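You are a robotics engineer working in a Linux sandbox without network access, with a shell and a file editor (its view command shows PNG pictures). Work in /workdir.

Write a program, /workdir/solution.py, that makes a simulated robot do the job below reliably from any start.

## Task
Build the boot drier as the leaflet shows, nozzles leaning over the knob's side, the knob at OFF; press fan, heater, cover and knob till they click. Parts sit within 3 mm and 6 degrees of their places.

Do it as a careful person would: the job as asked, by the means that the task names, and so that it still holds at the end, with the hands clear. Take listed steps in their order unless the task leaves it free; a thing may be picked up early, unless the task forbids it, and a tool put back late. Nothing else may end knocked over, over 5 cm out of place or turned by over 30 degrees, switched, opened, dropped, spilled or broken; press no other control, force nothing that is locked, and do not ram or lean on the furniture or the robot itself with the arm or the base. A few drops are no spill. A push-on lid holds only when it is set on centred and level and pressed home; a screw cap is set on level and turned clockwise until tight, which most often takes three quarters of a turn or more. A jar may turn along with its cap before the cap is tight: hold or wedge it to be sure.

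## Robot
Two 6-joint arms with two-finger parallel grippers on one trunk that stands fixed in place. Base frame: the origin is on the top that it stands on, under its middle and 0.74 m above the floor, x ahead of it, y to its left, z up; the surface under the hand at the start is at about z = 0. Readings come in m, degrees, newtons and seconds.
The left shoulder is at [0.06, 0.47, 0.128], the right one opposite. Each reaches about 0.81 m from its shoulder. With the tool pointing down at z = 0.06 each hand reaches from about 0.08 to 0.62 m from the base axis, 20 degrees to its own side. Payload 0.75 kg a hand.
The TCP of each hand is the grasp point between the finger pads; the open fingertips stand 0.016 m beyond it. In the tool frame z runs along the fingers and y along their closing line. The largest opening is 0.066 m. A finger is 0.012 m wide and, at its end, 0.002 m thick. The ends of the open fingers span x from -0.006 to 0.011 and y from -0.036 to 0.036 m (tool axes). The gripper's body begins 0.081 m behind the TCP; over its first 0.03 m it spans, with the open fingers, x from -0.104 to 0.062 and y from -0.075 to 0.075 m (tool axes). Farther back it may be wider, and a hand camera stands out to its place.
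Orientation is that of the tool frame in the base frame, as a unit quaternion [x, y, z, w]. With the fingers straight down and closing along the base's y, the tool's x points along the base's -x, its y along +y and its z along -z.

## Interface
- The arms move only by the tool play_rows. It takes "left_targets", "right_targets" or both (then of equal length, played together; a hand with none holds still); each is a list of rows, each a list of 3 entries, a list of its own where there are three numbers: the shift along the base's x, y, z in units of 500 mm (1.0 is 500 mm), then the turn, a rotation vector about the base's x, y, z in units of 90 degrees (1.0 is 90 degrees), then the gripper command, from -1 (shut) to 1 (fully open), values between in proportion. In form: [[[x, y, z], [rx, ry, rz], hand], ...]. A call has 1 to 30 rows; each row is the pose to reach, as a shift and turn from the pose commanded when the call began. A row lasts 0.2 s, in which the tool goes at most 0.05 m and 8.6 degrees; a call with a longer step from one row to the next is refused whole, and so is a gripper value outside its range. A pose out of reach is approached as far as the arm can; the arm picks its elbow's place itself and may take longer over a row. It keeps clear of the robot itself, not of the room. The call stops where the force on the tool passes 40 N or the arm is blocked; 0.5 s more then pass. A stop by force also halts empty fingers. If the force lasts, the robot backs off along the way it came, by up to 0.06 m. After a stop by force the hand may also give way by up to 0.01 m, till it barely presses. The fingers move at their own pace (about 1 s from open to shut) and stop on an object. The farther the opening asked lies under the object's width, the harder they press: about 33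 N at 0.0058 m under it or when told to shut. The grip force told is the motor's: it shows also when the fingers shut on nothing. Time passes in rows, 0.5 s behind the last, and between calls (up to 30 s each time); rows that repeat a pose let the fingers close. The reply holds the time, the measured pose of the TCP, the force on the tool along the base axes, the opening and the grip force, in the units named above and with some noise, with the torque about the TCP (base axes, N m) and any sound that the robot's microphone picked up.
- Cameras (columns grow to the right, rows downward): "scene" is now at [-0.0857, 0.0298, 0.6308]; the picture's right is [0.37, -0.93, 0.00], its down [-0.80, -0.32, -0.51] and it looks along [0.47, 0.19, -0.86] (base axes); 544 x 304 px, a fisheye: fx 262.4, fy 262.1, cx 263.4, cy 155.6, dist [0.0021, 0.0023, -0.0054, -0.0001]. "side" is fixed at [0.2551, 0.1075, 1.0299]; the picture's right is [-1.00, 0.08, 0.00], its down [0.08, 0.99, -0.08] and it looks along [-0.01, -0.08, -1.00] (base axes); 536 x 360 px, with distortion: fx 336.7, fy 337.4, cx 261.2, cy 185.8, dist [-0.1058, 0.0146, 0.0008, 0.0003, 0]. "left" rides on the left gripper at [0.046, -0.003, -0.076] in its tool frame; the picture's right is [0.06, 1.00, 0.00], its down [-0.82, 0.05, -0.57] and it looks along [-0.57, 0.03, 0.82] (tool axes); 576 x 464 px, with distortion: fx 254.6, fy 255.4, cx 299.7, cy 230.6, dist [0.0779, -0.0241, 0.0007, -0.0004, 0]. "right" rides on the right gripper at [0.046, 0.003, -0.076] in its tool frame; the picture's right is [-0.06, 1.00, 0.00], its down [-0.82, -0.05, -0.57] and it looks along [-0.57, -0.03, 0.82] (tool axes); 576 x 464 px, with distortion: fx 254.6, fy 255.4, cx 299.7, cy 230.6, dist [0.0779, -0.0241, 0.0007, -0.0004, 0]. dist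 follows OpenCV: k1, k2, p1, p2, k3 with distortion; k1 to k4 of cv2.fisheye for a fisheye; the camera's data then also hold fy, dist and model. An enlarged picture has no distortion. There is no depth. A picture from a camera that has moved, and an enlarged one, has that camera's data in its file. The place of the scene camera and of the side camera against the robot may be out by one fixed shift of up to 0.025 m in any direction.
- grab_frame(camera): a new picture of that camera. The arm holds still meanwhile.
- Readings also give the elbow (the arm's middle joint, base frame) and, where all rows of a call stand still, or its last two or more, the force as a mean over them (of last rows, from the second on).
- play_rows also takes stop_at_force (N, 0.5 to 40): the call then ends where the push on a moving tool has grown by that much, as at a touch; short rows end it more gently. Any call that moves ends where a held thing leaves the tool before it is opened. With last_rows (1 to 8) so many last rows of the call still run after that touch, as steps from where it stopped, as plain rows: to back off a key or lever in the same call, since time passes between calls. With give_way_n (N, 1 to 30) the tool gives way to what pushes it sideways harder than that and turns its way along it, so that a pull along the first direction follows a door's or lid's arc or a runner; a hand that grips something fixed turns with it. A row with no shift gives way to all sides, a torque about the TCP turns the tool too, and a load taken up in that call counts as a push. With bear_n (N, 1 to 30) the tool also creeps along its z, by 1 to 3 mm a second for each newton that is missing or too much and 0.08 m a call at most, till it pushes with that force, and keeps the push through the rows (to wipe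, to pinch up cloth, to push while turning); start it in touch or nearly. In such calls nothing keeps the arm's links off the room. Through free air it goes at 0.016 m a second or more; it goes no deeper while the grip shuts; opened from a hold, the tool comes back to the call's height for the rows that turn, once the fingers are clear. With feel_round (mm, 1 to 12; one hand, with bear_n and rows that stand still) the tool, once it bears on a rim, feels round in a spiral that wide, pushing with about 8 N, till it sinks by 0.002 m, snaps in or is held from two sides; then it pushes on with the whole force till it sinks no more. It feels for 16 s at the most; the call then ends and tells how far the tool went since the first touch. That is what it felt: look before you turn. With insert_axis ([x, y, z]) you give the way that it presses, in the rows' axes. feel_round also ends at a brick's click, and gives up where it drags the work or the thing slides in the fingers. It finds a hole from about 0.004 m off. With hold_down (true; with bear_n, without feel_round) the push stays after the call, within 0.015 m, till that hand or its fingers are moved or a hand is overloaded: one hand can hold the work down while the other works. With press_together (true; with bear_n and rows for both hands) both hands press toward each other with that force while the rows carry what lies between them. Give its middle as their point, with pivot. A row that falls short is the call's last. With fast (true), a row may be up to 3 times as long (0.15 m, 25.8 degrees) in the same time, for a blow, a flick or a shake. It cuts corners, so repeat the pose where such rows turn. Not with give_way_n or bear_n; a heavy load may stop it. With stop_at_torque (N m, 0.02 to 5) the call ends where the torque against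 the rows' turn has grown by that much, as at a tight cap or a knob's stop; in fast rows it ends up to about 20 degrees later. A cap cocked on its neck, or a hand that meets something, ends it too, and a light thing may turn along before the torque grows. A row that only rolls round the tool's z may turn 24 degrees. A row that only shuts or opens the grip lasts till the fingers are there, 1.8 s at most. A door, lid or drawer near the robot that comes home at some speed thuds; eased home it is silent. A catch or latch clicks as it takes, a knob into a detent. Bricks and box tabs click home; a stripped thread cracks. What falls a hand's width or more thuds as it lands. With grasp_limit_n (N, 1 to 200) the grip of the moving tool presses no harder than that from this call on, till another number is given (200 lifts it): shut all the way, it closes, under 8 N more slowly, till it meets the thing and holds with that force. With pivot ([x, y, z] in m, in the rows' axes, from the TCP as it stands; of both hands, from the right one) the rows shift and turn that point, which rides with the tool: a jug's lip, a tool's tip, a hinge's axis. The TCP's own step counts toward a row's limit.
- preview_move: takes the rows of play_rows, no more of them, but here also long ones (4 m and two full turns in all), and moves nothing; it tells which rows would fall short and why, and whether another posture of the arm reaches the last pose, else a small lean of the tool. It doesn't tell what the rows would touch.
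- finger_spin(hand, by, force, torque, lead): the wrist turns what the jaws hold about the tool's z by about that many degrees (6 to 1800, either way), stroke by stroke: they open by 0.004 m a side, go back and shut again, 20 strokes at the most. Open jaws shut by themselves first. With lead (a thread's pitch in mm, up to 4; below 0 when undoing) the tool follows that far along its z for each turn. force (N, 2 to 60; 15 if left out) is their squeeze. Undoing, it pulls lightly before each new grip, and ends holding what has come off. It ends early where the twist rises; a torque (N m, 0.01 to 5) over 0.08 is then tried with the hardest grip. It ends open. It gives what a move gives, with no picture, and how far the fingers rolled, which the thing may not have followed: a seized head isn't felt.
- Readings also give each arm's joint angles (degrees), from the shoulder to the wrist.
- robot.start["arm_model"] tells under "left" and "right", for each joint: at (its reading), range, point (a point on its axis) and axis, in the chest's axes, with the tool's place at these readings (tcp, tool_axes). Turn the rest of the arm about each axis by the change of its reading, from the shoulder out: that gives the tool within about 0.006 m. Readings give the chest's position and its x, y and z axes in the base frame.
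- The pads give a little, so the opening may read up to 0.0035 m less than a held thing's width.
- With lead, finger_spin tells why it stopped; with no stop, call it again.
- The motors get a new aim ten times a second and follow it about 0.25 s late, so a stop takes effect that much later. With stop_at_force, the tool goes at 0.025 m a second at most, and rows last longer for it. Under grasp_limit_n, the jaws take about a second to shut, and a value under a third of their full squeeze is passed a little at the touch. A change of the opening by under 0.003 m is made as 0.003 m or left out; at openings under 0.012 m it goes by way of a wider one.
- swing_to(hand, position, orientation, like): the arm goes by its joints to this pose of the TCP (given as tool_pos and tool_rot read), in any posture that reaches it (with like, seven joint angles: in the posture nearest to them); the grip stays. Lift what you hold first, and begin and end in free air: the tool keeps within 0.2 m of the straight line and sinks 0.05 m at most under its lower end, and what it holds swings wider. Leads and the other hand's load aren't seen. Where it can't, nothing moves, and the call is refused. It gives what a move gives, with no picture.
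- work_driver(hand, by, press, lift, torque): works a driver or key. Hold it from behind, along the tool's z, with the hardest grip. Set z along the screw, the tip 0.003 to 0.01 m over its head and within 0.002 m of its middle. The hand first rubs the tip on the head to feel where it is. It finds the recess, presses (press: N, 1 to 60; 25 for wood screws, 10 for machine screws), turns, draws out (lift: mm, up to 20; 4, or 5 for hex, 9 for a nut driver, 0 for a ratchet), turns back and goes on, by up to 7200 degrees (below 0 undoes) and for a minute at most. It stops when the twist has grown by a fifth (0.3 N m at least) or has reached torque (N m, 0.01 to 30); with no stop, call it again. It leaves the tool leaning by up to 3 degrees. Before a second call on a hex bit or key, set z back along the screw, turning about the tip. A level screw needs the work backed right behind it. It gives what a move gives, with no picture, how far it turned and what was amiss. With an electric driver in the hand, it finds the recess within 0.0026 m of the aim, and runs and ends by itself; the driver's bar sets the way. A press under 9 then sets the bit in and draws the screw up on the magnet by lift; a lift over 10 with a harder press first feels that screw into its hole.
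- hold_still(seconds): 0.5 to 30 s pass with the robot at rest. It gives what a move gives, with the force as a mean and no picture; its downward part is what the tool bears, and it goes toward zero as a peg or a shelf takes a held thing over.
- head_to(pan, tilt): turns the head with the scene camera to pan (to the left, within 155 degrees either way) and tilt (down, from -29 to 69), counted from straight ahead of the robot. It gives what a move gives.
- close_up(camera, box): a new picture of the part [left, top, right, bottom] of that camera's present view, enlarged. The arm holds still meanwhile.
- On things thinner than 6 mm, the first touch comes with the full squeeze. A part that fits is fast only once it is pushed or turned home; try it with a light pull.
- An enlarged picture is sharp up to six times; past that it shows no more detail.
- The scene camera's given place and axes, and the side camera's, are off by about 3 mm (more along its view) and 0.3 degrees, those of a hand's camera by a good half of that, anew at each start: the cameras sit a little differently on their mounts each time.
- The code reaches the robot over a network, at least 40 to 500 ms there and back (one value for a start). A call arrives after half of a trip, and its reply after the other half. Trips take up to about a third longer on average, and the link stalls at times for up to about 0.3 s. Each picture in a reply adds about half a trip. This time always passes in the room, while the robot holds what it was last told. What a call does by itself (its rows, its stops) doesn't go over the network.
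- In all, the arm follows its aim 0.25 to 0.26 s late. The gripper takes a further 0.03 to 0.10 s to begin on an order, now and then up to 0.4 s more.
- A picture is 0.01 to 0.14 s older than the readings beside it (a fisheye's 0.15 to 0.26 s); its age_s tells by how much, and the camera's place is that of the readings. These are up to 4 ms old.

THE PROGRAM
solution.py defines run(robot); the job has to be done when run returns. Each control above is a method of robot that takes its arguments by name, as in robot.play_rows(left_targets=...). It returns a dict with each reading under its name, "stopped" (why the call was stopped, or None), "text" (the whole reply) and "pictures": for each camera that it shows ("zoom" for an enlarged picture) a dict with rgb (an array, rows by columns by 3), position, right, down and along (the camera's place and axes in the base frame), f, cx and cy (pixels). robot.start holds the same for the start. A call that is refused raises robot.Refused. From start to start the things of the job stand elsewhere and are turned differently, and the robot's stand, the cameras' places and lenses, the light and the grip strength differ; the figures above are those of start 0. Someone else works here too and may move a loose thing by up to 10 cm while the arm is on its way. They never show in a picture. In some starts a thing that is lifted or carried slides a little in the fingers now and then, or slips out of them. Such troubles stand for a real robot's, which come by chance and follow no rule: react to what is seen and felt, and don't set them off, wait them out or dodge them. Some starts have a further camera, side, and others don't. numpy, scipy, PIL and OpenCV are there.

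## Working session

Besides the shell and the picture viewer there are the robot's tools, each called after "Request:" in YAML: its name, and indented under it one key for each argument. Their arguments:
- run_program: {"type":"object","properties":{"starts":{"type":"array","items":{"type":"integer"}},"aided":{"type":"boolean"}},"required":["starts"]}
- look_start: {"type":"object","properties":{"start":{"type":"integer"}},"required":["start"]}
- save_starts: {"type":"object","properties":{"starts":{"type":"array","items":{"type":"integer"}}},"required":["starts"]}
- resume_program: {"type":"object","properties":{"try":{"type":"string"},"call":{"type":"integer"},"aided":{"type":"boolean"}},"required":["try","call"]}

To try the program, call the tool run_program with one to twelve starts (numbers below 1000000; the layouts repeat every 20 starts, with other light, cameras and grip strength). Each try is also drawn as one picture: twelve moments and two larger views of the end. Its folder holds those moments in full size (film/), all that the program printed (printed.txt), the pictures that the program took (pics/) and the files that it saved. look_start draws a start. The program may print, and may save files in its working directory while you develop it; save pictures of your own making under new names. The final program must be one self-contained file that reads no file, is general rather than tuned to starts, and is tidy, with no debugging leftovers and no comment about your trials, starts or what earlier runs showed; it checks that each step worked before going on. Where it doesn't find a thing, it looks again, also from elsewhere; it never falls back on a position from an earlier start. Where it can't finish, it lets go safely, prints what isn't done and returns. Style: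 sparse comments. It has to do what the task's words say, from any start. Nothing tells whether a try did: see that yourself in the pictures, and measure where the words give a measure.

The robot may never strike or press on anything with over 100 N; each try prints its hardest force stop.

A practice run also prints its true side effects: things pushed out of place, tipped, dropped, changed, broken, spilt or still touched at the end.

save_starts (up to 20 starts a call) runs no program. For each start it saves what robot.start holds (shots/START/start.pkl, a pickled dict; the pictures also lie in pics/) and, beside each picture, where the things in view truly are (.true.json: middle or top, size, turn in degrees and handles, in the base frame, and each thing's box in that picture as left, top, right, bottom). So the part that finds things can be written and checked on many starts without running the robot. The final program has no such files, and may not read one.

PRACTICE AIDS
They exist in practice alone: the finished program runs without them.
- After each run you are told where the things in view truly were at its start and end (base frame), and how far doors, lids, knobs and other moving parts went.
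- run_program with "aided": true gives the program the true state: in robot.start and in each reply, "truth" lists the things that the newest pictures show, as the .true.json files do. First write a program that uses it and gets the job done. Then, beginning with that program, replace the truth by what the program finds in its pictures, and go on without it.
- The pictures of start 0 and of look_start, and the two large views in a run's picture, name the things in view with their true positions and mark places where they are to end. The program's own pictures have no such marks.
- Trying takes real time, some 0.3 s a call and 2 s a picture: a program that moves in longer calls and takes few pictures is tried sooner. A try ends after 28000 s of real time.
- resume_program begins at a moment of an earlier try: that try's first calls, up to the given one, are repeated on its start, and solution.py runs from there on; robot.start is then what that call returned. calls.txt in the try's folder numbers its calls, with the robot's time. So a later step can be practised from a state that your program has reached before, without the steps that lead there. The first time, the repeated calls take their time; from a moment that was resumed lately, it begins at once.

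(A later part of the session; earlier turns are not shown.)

View /workdir/v/a.png

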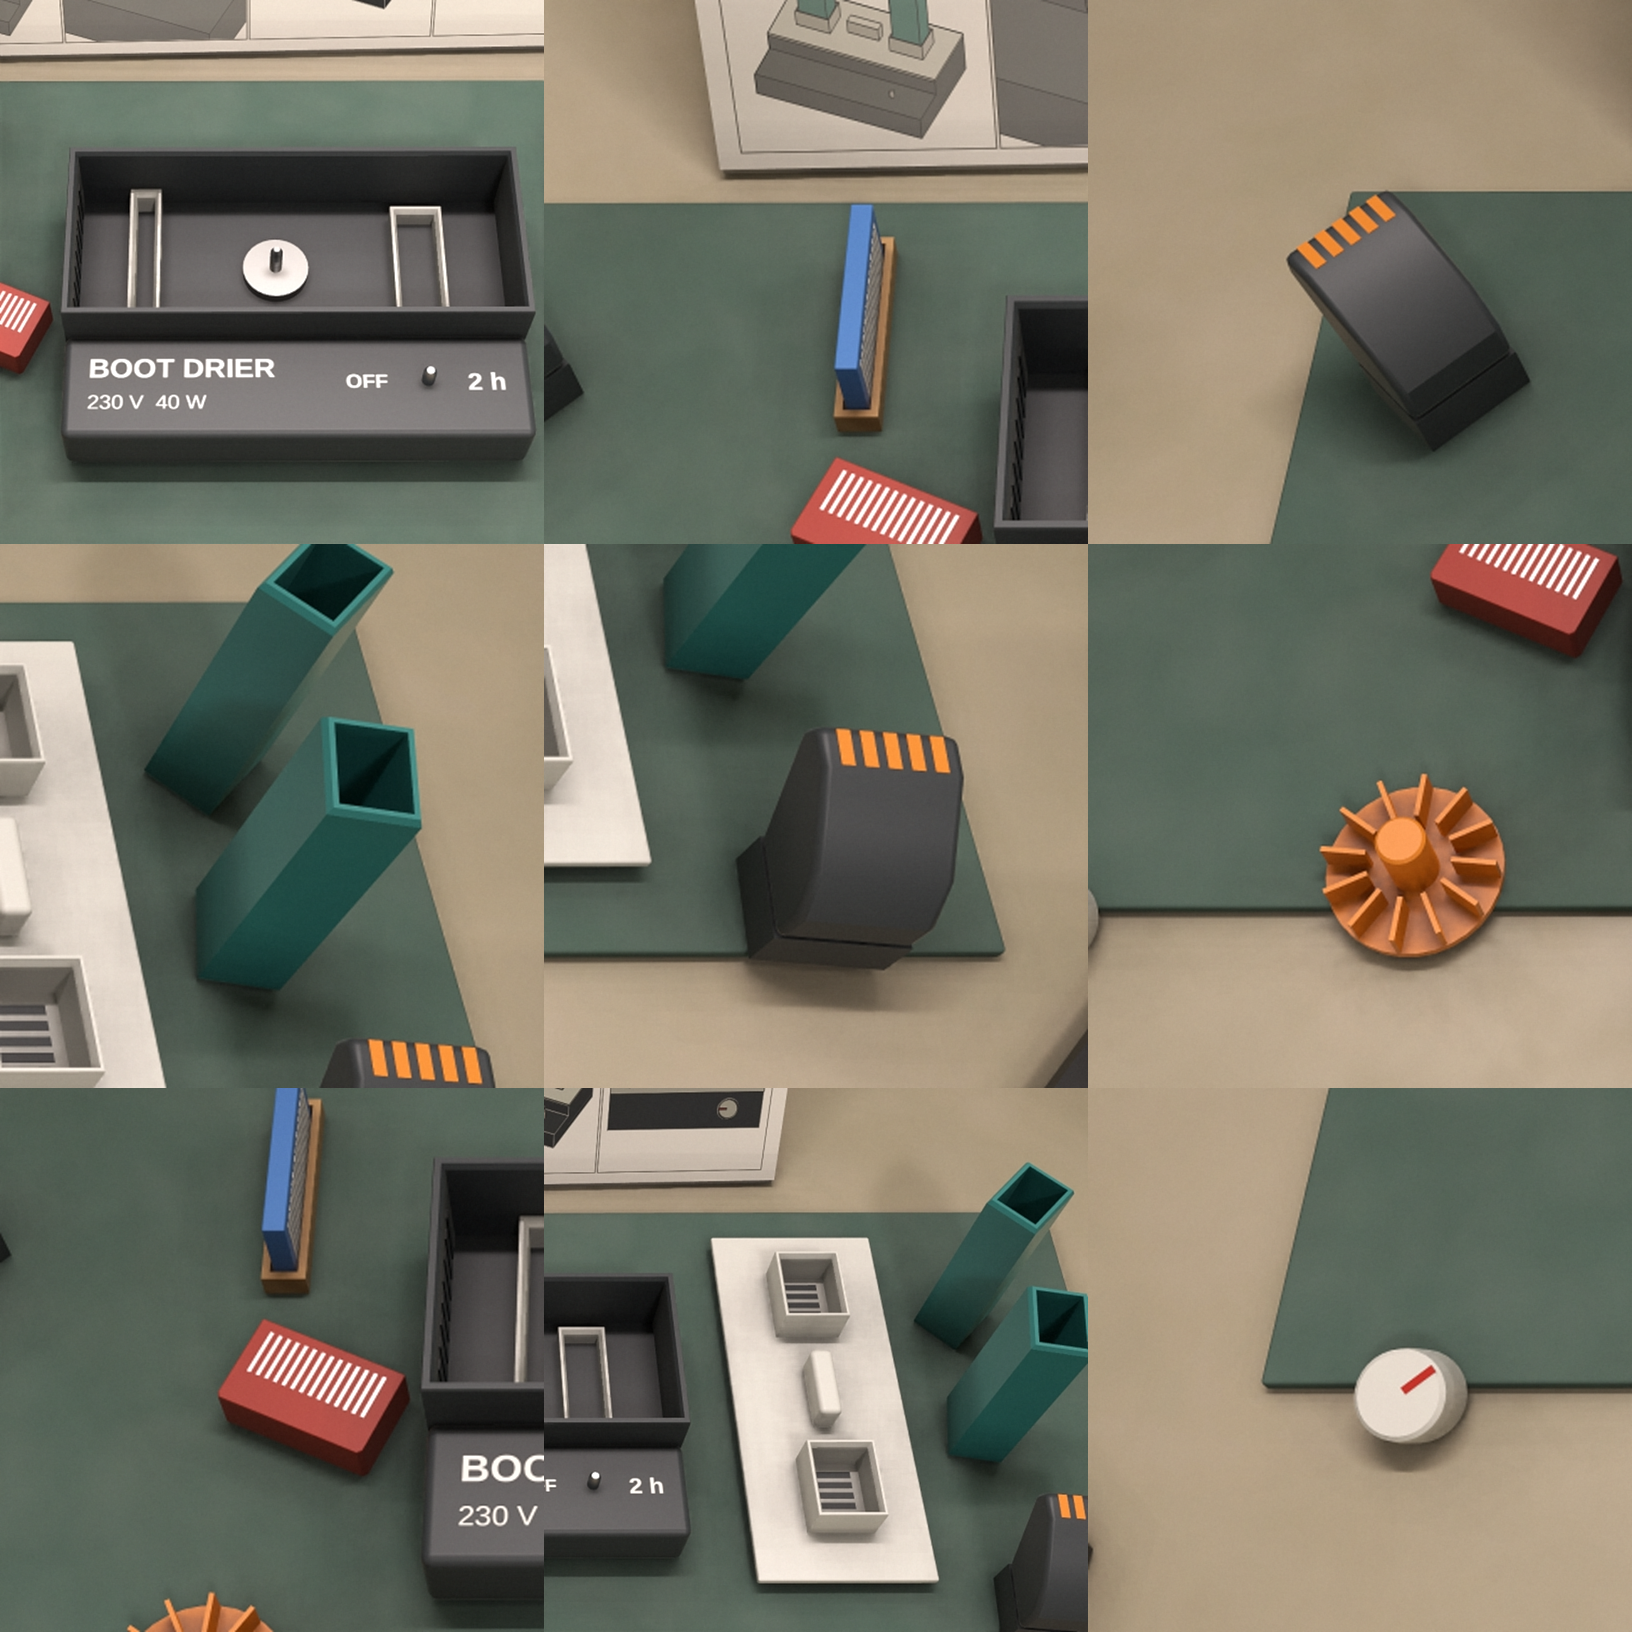

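View /workdir/v/b.png

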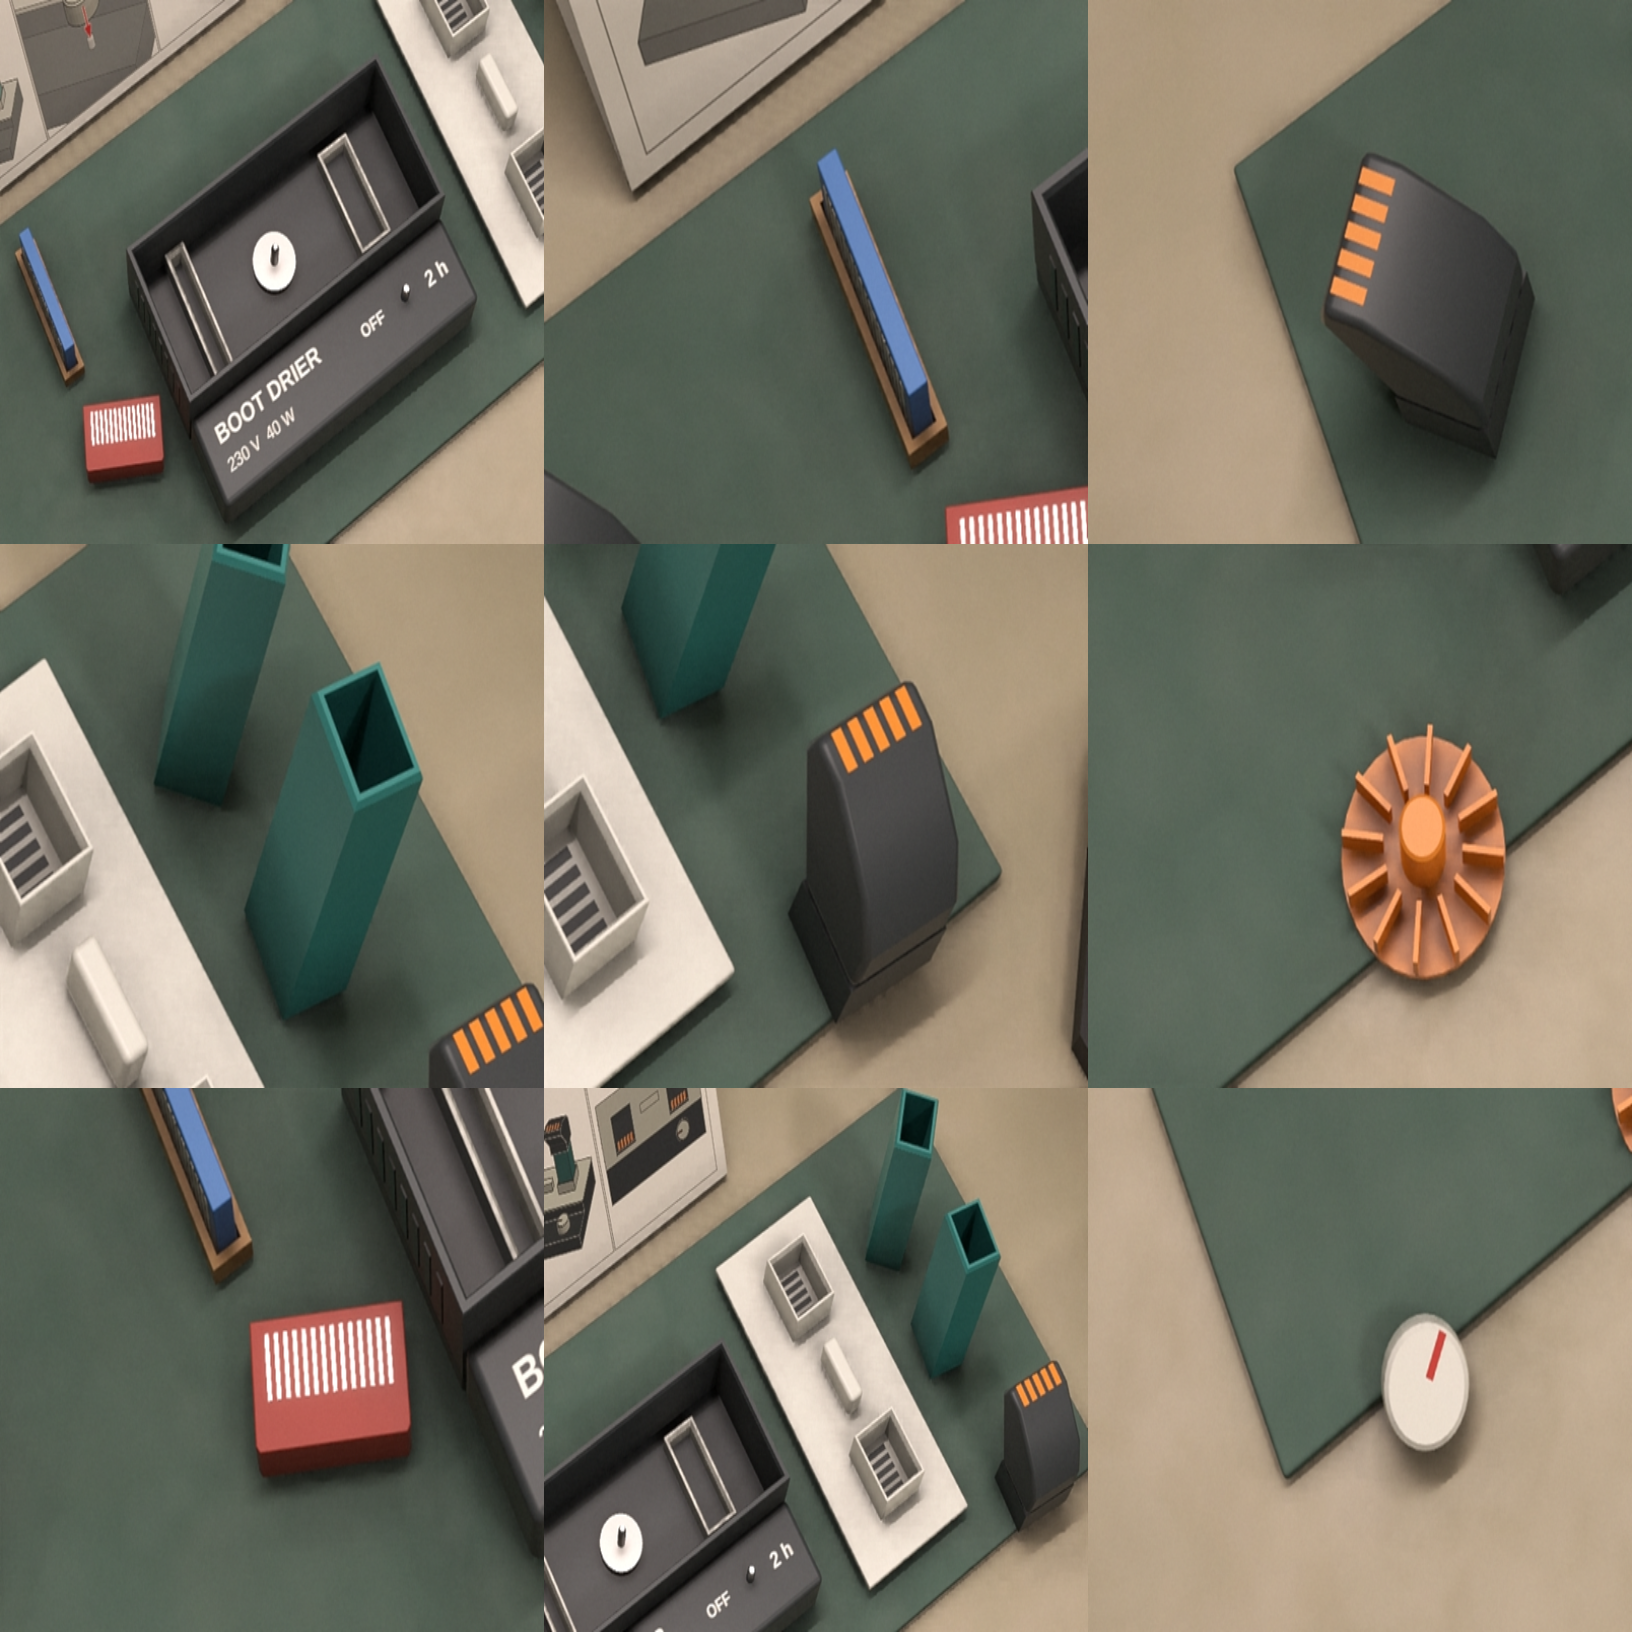

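```bash
cd /workdir; cat > lib0.py <<'EOF'
import numpy as np, cv2, pickle, time, os, sys
from scipy.spatial.transform import Rotation as Rot
def proj(p,X):
    X=np.atleast_2d(X)
    d=X-p['position']; c=np.stack([d@p['right'],d@p['down'],d@p['along']],1)
    K=np.array([[p['f'],0,p['cx']],[0,p.get('fy',p['f']),p['cy']],[0,0,1]])
    if p.get('model')=='fisheye':
        uv,_=cv2.fisheye.projectPoints(c.reshape(-1,1,3),np.zeros(3),np.zeros(3),K,np.array(p['dist']))
    else:
        uv,_=cv2.projectPoints(c.reshape(-1,1,3),np.zeros(3),np.zeros(3),K,np.array(p.get('dist',[0,0,0,0,0]),float))
    return uv.reshape(-1,2)
def rx(a): return Rot.from_euler('x',a,degrees=True).as_matrix()
def ry(a): return Rot.from_euler('y',a,degrees=True).as_matrix()
def rz(a): return Rot.from_euler('z',a,degrees=True).as_matrix()
def TT(R=np.eye(3),p=(0,0,0)):
    T=np.eye(4); T[:3,:3]=R; T[:3,3]=p; return T
def rv(R): return Rot.from_matrix(R[:3,:3]).as_rotvec(degrees=True)
def down(p,yaw=0,pitch=0): return TT(rz(yaw)@ry(180+pitch),p)
SG={'left':-1,'right':1}
LO=np.array([-175,-104,2,-175,-105,-175]); HI=np.array([175,70,178,175,126,175])
def fk(h,q):
    s=SG[h]; S=np.array([0.06,-0.47*s,0.128]); A=rz(s*q[0]); B=A@ry(q[1]+q[2])
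    R=B@rz(s*q[3])@ry(q[4])@rz(s*q[5])
    return TT(R,S+A@ry(q[1])@[0.0595,0,0.3]+B[:,2]*0.3+R[:,2]*0.1997)
def ik(h,T):
    s=SG[h]; S=np.array([0.06,-0.47*s,0.128]); w=T[:3,3]-T[:3,2]*0.1997-S
    L1=np.hypot(.0595,.3); o=np.degrees(np.arctan2(.0595,.3)); d=np.linalg.norm(w)
    c=(d*d-L1*L1-.09)/(2*L1*.3)
    if abs(c)>1: return None
    e=np.arccos(c); a=np.degrees(np.arctan2(w[1],w[0]))
    u=np.arctan2(np.hypot(w[0],w[1]),w[2])-np.arctan2(.3*np.sin(e),L1+.3*np.cos(e))
    q2=np.degrees(u)-o; q3=np.degrees(e)+o
    M=(rz(a)@ry(q2+q3)).T@T[:3,:3]
    q=np.array([s*a,q2,q3,s*np.degrees(np.arctan2(M[1,2],M[0,2])),np.degrees(np.arccos(M[2,2])),s*np.degrees(np.arctan2(M[2,1],-M[2,0]))])
    return q if (q>LO+2).all() and (q<HI-2).all() else None
class Bot:
    def __init__(s,robot):
        s.r=robot; s.last=robot.start; s.log=[]
        s.cmd={h:s.pose(h) for h in('left','right')}
        s.g={'left':1,'right':1}
    def pose(s,h):
        return TT(Rot.from_quat(s.last[h+'_tool_rot']).as_matrix(),s.last[h+'_tool_pos'])
    def rows(s,h,Ts,hold=1,**kw):
        Ts=list(Ts)+[Ts[-1]]*hold
        while Ts:
            C=s.cmd[h]; part,Ts=Ts[:20],Ts[20:]
            rows=[[list((T[:3,3]-C[:3,3])/.5),list(rv(T[:3,:3]@C[:3,:3].T)/90),s.g[h]] for T in part]
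            s.last=s.r.play_rows(**{h+'_targets':rows},**kw); s.cmd[h]=part[-1]; s.log.append(s.last)
            extra=[l for l in s.last['text'].split('\n') if l.split(':')[0] not in s.last and 'joints allow' not in l]
            P=s.pose(h); T=part[-1]
            print(len(s.log),h,'%.1f'%s.last['clock'],np.round(T[:3,3],4),'err',np.round((P-T)[:3,3]*1000,1),np.round(rv(P[:3,:3]@T[:3,:3].T),1),'F',s.last[h+'_ft_force'],'gap',s.last[h+'_finger_gap'],s.last['stopped'] or '',extra or '')
            if s.last['stopped'] or 'out of reach' in s.last['text']:
                s.cmd[h]=P; break
        return s.last
    def go(s,h,T,g=None,step=0.04,**kw):
        C=s.cmd[h]
        if g is not None: s.g[h]=g
        d=(T-C)[:3,3]; r=rv(T[:3,:3]@C[:3,:3].T)
        n=int(max(1,np.ceil(np.linalg.norm(d)/step),np.ceil(np.linalg.norm(r)/8)))
        return s.rows(h,[TT(Rot.from_rotvec(r*k/n,degrees=True).as_matrix()@C[:3,:3],C[:3,3]+d*k/n) for k in range(1,n+1)],**kw)
    def goj(s,h,T,g=None,**kw):
        if g is not None: s.g[h]=g
        a=ik(h,s.cmd[h]); b=ik(h,T)
        if b is None: print('no ik',h,T[:3,3]); return None
        for n in range(1,200):
            Ts=[fk(h,a+(b-a)*k/n) for k in range(n+1)]
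            if all(np.linalg.norm((A-B)[:3,3])<.04 and np.linalg.norm(rv(A[:3,:3]@B[:3,:3].T))<8 for A,B in zip(Ts,Ts[1:])): break
        return s.rows(h,Ts[1:],**kw)
    def grab(s,c,tag=''):
        r=s.r.grab_frame(camera=c); r['tag']=tag; r['cam']=c; r['state']=s.last; s.log.append(r); return r['pictures'][c]
    def zoom(s,c,p,X,half,tag=''):
        u,v=proj(p,X)[0]
        return s.box(c,[u-half,v-half,u+half,v+half],p,tag)
    def box(s,c,b,p,tag=''):
        H,W=p['rgb'].shape[:2]
        b=[max(0,b[0]),max(0,b[1]),min(W,b[2]),min(H,b[3])]
        r=s.r.close_up(camera=c,box=[int(x) for x in b]); r['tag']=tag; r['cam']=c; r['state']=s.last; s.log.append(r); return r['pictures']['zoom']
def save(n,p): cv2.imwrite(n+'.png',p['rgb'][:,:,::-1])
def look_pose(X,dist,yaw,elev):
    # tool pose whose camera looks at X from azimuth yaw (camera behind), elevation elev; aim 22 deg above the axis
    R=rz(yaw)@ry(180+(elev-77))
    d=rz(yaw)@np.array([np.cos(np.radians(elev)),0,-np.sin(np.radians(elev))])
    return TT(R,np.array(X)-d*dist-R@[0.046,0,-0.076])
EOF
cat lib0.py > solution.py; cat >> solution.py <<'EOF'
def run(robot):
    t0=time.time()
    b=Bot(robot); T={}
    for t in robot.start['truth']: T.setdefault(t['name'],[]).append(np.array(t['centre']))
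    for h in('left','right'):
        q=np.delete(b.last[h+'_joint angles'],2); print(fk(h,q)-b.pose(h), ik(h,b.pose(h)),q)
    b.goj('right',down([0.25,-0.45,0.28]))
    def view(h,name,X,dist,yaw,elev,size):
        P=look_pose(X,dist,yaw,elev)
        if ik(h,P) is None: print('skip',name,yaw,elev); return
        U=b.cmd[h].copy(); U[2,3]=max(U[2,3],.14); b.go(h,U) if ik(h,U) is not None else 0
        U=P.copy(); U[2,3]=max(U[2,3],.14); b.goj(h,U) if ik(h,U) is not None else 0
        b.goj(h,P,hold=2)
        p=dict(robot.start['pictures'][h]); C=b.pose(h)@np.linalg.inv(S0[h])
        for k in('right','down','along'): p[k]=C[:3,:3]@p[k]
        p['position']=C[:3,:3]@p['position']+C[:3,3]
        z=b.zoom(h,p,X,size/dist*255*.75+14,name); save('%03d_%s'%(len(b.log),name),z)
    S0={h:TT(Rot.from_quat(robot.start[h+'_tool_rot']).as_matrix(),robot.start[h+'_tool_pos']) for h in('left','right')}
    c=T['drier case'][0]
    for yaw,el in[(-60,80),(0,60),(-90,50),(-140,60),(-40,45)]: view('left','case',c,.2,yaw,el,.2)
    view('left','slot',c+[.025,.07,0],.15,-60,80,.08)
    view('left','slot',c+[.025,.07,0],.15,-10,60,.08)
    view('left','motor',c+[.025,.0,0],.15,-60,55,.05)
    view('left','pocket',c+[.025,-.06,0],.16,-70,65,.08)
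    view('left','shaft',c+[-.05,-.06,0],.14,-70,70,.04)
    view('left','shaft',c+[-.05,-.06,0],.16,-30,45,.04)
    for yaw,el in[(-80,45),(60,50)]: view('left','filter',T['air filter'][0],.16,yaw,el,.08)
    for yaw,el in[(-70,50),(70,50)]: view('left','heater',T['heater block'][0],.16,yaw,el,.06)
    for yaw,el in[(-70,85),(0,45)]: view('left','fan',T['fan wheel'][0],.15,yaw,el,.06)
    for yaw,el in[(-70,85),(0,40)]: view('left','knob',T['timer knob'][0],.15,yaw,el,.035)
    n=max(T['toe nozzle'],key=lambda x:x[1])
    for yaw,el in[(27,40),(27,85),(-63,40),(117,45)]: view('left','nozzle',n,.17,yaw,el,.08)
    n=min(T['toe nozzle'],key=lambda x:x[1])
    b.goj('left',down([0.2,0.3,0.25]))
    b.goj('left',down([0.25,0.45,0.28]))
    for yaw,el in[(30,40),(30,85),(120,45),(75,45)]: view('right','nozzlel',n,.17,yaw,el,.08)
    for yaw,el in[(90,85),(45,50),(0,50)]: view('right','cover',T['drier cover'][0],.2,yaw,el,.2)
    view('right','socket',T['drier cover'][0]-[.06,0,0],.15,60,70,.06)
    n=min(T['air tube'],key=lambda x:x[2])
    for yaw,el in[(20,50),(100,85),(110,50)]: view('right','tubel',n,.19,yaw,el,.12)
    print(time.time()-t0)
    pickle.dump(b.log,open('log.pkl','wb'))
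EOF
```

```text
(no output)
```

Request:
run_program:
  starts: [10]
  aided: true

```text
start 10: the program ran to its end; ended at 211 s after 143 calls; force stops 0; side effects: none; picture: runs/004_start10/film.png
truly, at the start (base frame, m): drier case middle [0.32, 0.025, 0.034], turned -90.0 degrees; air filter middle [0.41, 0.19, 0.024], turned -90.0 degrees; air tube middle [0.254, -0.285, 0.061], turned 5.0 degrees; toe nozzle middle [0.339, 0.326, 0.04], turned 27.0 degrees; air tube middle [0.132, -0.203, 0.014], turned -69.0 degrees; toe nozzle middle [0.164, -0.016, 0.018], turned -60.0 degrees; fan wheel middle [0.314, 0.249, 0.021], turned -179.0 degrees; heater block middle [0.41, 0.25, 0.023], turned -90.0 degrees; drier cover middle [0.34, -0.165, 0.022], turned 0.0 degrees; timer knob middle [0.223, 0.286, 0.015], turned 27.0 degrees; drier kit board middle [0.34, 0.025, 0.008], turned -90.0 degrees; drier leaflet middle [0.618, 0.048, 0.133], turned -90.0 degrees
truly, at the end (base frame, m): drier case middle [0.32, 0.025, 0.034], turned -90.0 degrees; air filter middle [0.41, 0.19, 0.024], turned -90.0 degrees; air tube middle [0.254, -0.285, 0.061], turned 5.0 degrees; toe nozzle middle [0.339, 0.326, 0.04], turned 27.0 degrees; air tube middle [0.132, -0.203, 0.014], turned -69.0 degrees; toe nozzle middle [0.164, -0.016, 0.018], turned -60.0 degrees; fan wheel middle [0.314, 0.249, 0.021], turned -179.0 degrees; heater block middle [0.41, 0.25, 0.023], turned -90.0 degrees; drier cover middle [0.34, -0.165, 0.022], turned 0.0 degrees; timer knob middle [0.223, 0.286, 0.015], turned 27.0 degrees; drier kit board middle [0.34, 0.025, 0.008], turned -90.0 degrees
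[-0.7  0.6  0.5] F [1.1, 4.5, -0.9] gap 0.066  
114 right 174.6 [ 0.1534 -0.0555  0.0981] err [-0.6 -0.8  5.9] [0.4 0.5 0.5] F [0.3, 1.3, 2.5] gap 0.066  
116 right 176.1 [ 0.1534 -0.0555  0.14  ] err [-1.  -2.7 -9.2] [-1.2  0.7  0.5] F [0.0, 0.3, -2.7] gap 0.066  
117 right 178.2 [ 0.34   -0.1475  0.14  ] err [-1.4 -2.8 -0.7] [ 0.3  1.4 -0.3] F [-3.2, -3.4, -1.9] gap 0.066  
118 right 179.5 [ 0.34   -0.1475  0.1396] err [-0.8 -2.9  0.2] [ 0.1  1.4 -0.2] F [-2.9, -3.6, -0.9] gap 0.066  
120 right 180.8 [ 0.34   -0.1475  0.14  ] err [-0.7 -2.8 -0.1] [ 0.1  1.4 -0.2] F [-2.5, -3.1, -1.6] gap 0.066  
121 right 183.3 [ 0.3025 -0.2025  0.14  ] err [-2.1  0.3 -1.9] [-0.1  1.   0.7] F [2.1, 3.2, 0.8] gap 0.066  
122 right 184.5 [ 0.3025 -0.2025  0.1284] err [-2.6 -1.   2.8] [0.6 0.6 0.6] F [0.1, 1.2, 1.5] gap 0.066  
124 right 185.8 [ 0.3025 -0.2025  0.14  ] err [-5.  -3.4 -6.3] [-0.4  1.4  0.6] F [0.0, 0.8, -2.6] gap 0.066  
125 right 188.1 [ 0.2869 -0.165   0.14  ] err [-0.8 -4.1  1.6] [ 0.  -0.1  0.4] F [-1.7, -2.8, -1.0] gap 0.066  
126 right 189.4 [ 0.2869 -0.165   0.1284] err [-0.  -1.6  6.6] [ 0.6 -0.5  0.1] F [0.8, 0.7, 0.7] gap 0.066  
128 right 190.9 [ 0.2869 -0.165   0.14  ] err [-1.  -4.2 -3.3] [-0.6 -0.1  0.2] F [0.7, -1.1, -1.9] gap 0.066  
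129 right 193.6 [ 0.2818 -0.1619  0.14  ] err [-4.1 -2.6  0.6] [ 0.1  0.7 -0. ] F [-2.7, -3.6, -0.1] gap 0.066  
130 right 195.0 [ 0.2818 -0.1619  0.0931] err [-1.6 -0.3  5. ] [0.5 0.4 0.2] F [0.7, 0.2, 2.7] gap 0.066  
132 right 196.5 [ 0.2818 -0.1619  0.14  ] err [-3.5 -2.7 -7.2] [-0.8  1.5  0.3] F [-0.7, 1.4, -2.5] gap 0.066  
133 right 198.8 [ 0.0882 -0.219   0.14  ] err [0.4 2.5 3.7] [ 0.1 -0.2  0.3] F [-0.1, 3.5, 0.6] gap 0.066  
134 right 200.1 [ 0.0882 -0.219   0.1127] err [0.7 0.4 6.5] [ 0.6 -0.3  0.4] F [-0.8, 1.0, 2.8] gap 0.066  
136 right 201.4 [ 0.0882 -0.219   0.14  ] err [ 1.5 -3.4 -0.3] [-0.4 -0.7  0.1] F [0.1, 0.3, -3.0] gap 0.066  
137 right 204.7 [ 0.1288 -0.1849  0.14  ] err [-1.7 -3.6  2.8] [-0.4  1.  -0.2] F [-1.4, -3.1, -0.5] gap 0.066  
138 right 205.9 [ 0.1288 -0.1849  0.1216] err [-0.5  0.3  7.1] [ 0.2  1.  -0.1] F [0.3, 0.5, 2.1] gap 0.066  
140 right 207.4 [ 0.1288 -0.1849  0.14  ] err [-1.1 -2.8 -2.8] [-1.5  1.3 -0.3] F [0.3, -0.1, -1.8] gap 0.066  
141 right 209.4 [ 0.148  -0.2468  0.14  ] err [-0.8 -0.1  3.3] [-0.8  1.   0.5] F [2.1, 3.6, 0.7] gap 0.066  
142 right 210.8 [ 0.148  -0.2468  0.1127] err [-1.2 -2.2  6.5] [-0.1  0.8  0.8] F [0.1, 0.6, 1.3] gap 0.066  
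130.9830994606018
```

```bash
cd /workdir/runs; ls; ls 004*; tail -3 004*/printed.txt
```

```text
002_start13
003_start13
004_start10
005_case.png
009_case.png
013_case.png
017_case.png
021_case.png
025_slot.png
029_slot.png
033_motor.png
037_pocket.png
041_shaft.png
045_shaft.png
049_filter.png
054_filter.png
059_heater.png
064_heater.png
068_fan.png
072_fan.png
076_knob.png
080_knob.png
084_nozzle.png
088_nozzle.png
092_nozzle.png
097_nozzle.png
103_nozzlel.png
107_nozzlel.png
111_nozzlel.png
115_nozzlel.png
119_cover.png
123_cover.png
127_cover.png
131_socket.png
135_tubel.png
139_tubel.png
143_tubel.png
calls.txt
film
film.png
log.pkl
pics
printed.txt
solution.py
141 right 209.4 [ 0.148  -0.2468  0.14  ] err [-0.8 -0.1  3.3] [-0.8  1.   0.5] F [2.1, 3.6, 0.7] gap 0.066  
142 right 210.8 [ 0.148  -0.2468  0.1127] err [-1.2 -2.2  6.5] [-0.1  0.8  0.8] F [0.1, 0.6, 1.3] gap 0.066  
130.9830994606018
```

```bash
cd /workdir; head -32 runs/004_start10/printed.txt | cut -c1-200; cat > mont.py <<'EOF'
import sys,cv2,numpy as np,os
def mont(files,out,cols=3,size=540,gamma=0.75):
    ims=[]
    for f in files:
        im=cv2.imread(f) if isinstance(f,str) else f
        s=size/max(im.shape[:2]); im=cv2.resize(im,None,fx=s,fy=s,interpolation=cv2.INTER_AREA if s<1 else cv2.INTER_CUBIC)
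        im=(255*(im/255.)**gamma).astype(np.uint8)
        if isinstance(f,str): cv2.putText(im,os.path.basename(f)[:-4],(4,16),0,.5,(0,255,255),1)
        ims.append(im)
    H=max(i.shape[0] for i in ims); W=max(i.shape[1] for i in ims)
    o=np.zeros((H*((len(ims)+cols-1)//cols),W*min(cols,len(ims)),3),np.uint8)
    for k,i in enumerate(ims): o[k//cols*H:k//cols*H+i.shape[0],k%cols*W:k%cols*W+i.shape[1]]=i
    cv2.imwrite(out,o)
if __name__=='__main__': mont(sys.argv[4:],sys.argv[1],int(sys.argv[2]),int(sys.argv[3]))
EOF
R=runs/004_start10; python3 mont.py v/a.png 4 480 $R/0[0-4]*.png; python3 mont.py v/b.png 4 480 $R/0[5-9]*.png;  python3 mont.py v/c.png 4 480 $R/1*.png
```

```text
[[-7.81042814e-07 -7.61223785e-04 -3.50316601e-04  5.42376832e-04]
 [-7.66650098e-04  3.48542546e-06  5.45637396e-05  4.64695438e-04]
 [ 3.39922449e-04  6.03960627e-05  4.31712659e-06  1.02544563e-04]
 [ 0.00000000e+00  0.00000000e+00  0.00000000e+00  0.00000000e+00]] [ 5.38907144e+01  2.63960571e+01  5.28262100e+01 -1.30645865e-02
  1.01763375e+02  5.35443873e+01] [ 53.8  26.4  52.8   0.  101.8  53.5]
[[-4.43294461e-06 -1.22389440e-03  1.07552290e-03 -1.77343578e-04]
 [-1.24804285e-03  8.66792631e-06  1.26117390e-03  3.08991452e-04]
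 [-1.06731305e-03  1.26792315e-03 -2.45160798e-05  4.38621822e-04]
 [ 0.00000000e+00  0.00000000e+00  0.00000000e+00  0.00000000e+00]] [5.03509982e+01 7.43189024e+00 7.60429175e+01 6.61211518e-04
 9.74201608e+01 5.01218957e+01] [50.4  7.4 76.   0.  97.4 50.1]
1 right 2.9 [ 0.25 -0.45  0.28] err [ 1.4 -0.2  5.5] [ 0.5 -0.2 -0.2] F [2.7, 0.8, 1.6] gap 0.066  
2 left 4.0 [0.3417 0.0839 0.2267] err [ 0.   0.  -0.2] [0. 0. 0.] F [1.9, -1.4, 1.5] gap 0.066  
3 left 6.4 [0.3236 0.0187 0.1527] err [0.1 2.8 1.2] [0.  1.  0.3] F [-4.5, 6.6, -2.7] gap 0.066  
4 left 7.7 [0.3236 0.0187 0.1527] err [0.2 2.6 1.2] [-0.1  1.   0.3] F [-4.3, 6.4, -1.8] gap 0.066  
6 left 9.1 [0.3236 0.0187 0.1527] err [0.2 2.5 1.2] [-0.1  1.   0.3] F [-3.5, 5.2, -2.0] gap 0.066  
7 left 11.8 [0.2862 0.025  0.148 ] err [ 0.1  0.7 -8.5] [ 1.   0.2 -0.2] F [2.5, -6.3, 1.3] gap 0.066  
8 left 13.1 [0.2862 0.025  0.148 ] err [-0.   1.  -8.6] [ 1.   0.2 -0.2] F [2.9, -7.7, 0.8] gap 0.066  
10 left 14.4 [0.2862 0.025  0.148 ] err [-0.   1.1 -8.5] [ 1.   0.2 -0.2] F [2.3, -6.5, 0.5] gap 0.066  
11 left 18.1 [0.32   0.0781 0.1404] err [-0.6  0.7 -5.1] [ 0.8  2.3 -0.6] F [4.1, -4.4, 0.7] gap 0.066  
12 left 19.3 [0.32   0.0781 0.1404] err [-0.7  0.8 -5.1] [ 0.8  2.3 -0.6] F [3.5, -4.8, 0.2] gap 0.066  
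14 left 20.6 [0.32   0.0781 0.1404] err [-0.7  1.  -5. ] [ 0.7  2.2 -0.6] F [3.6, -3.7, -0.2] gap 0.066  
15 left 22.9 [0.3459 0.0467 0.148 ] err [0.  2.7 2.1] [1.1 2.  0.2] F [-4.8, 5.1, -2.0] gap 0.066  
16 left 24.2 [0.3459 0.0467 0.148 ] err [0.  2.6 2.2] [1.1 2.  0.1] F [-4.2, 5.1, -1.8] gap 0.066  
18 left 25.5 [0.3459 0.0467 0.148 ] err [0.1 2.5 2.3] [1.1 2.  0.1] F [-3.9, 4.5, -1.0] gap 0.066  
19 left 29.5 [0.2724 0.0649 0.14  ] err [-0.4  1.5 -3.3] [ 0.7  1.  -0.4] F [2.1, -5.2, -0.8] gap 0.066  
20 left 30.9 [0.2724 0.0649 0.1353] err [-0.6  2.4 -1.3] [ 0.6  0.9 -0.3] F [2.3, -3.3, -0.4] gap 0.066  
22 left 32.2 [0.2724 0.0649 0.14  ] err [-0.9  3.3 -6.3] [ 0.9  0.9 -0.4] F [1.3, -0.9, -3.1] gap 0.066  
23 left 34.5 [0.353  0.0812 0.14  ] err [-3.4  3.   2.9] [-0.4  1.1  0. ] F [-3.7, 5.0, -1.6] gap 0.066  
24 left 35.8 [0.353  0.0812 0.1034] err [-1.6  0.6  8.5] [-0.8  0.9  0. ] F [0.1, -1.0, 1.4] gap 0.066  
26 left 37.1 [0.353  0.0812 0.14  ] err [-2.4  1.4 -4.1] [ 0.2  1.7 -0. ] F [-2.0, 2.2, -2.2] gap 0.066  
27 left 39.5 [0.3363 0.0965 0.14  ] err [ 0.5  1.9 -5.1] [ 0.3  0.7 -0.3] F [3.5, -5.3, 0.4] gap 0.066  
28 left 40.8 [0.3363 0.0965 0.1047] err [-1.5  2.5  5.9] [-0.8 -0.  -0.1] F [-0.9, 1.6, 0.2] gap 0.066  
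```

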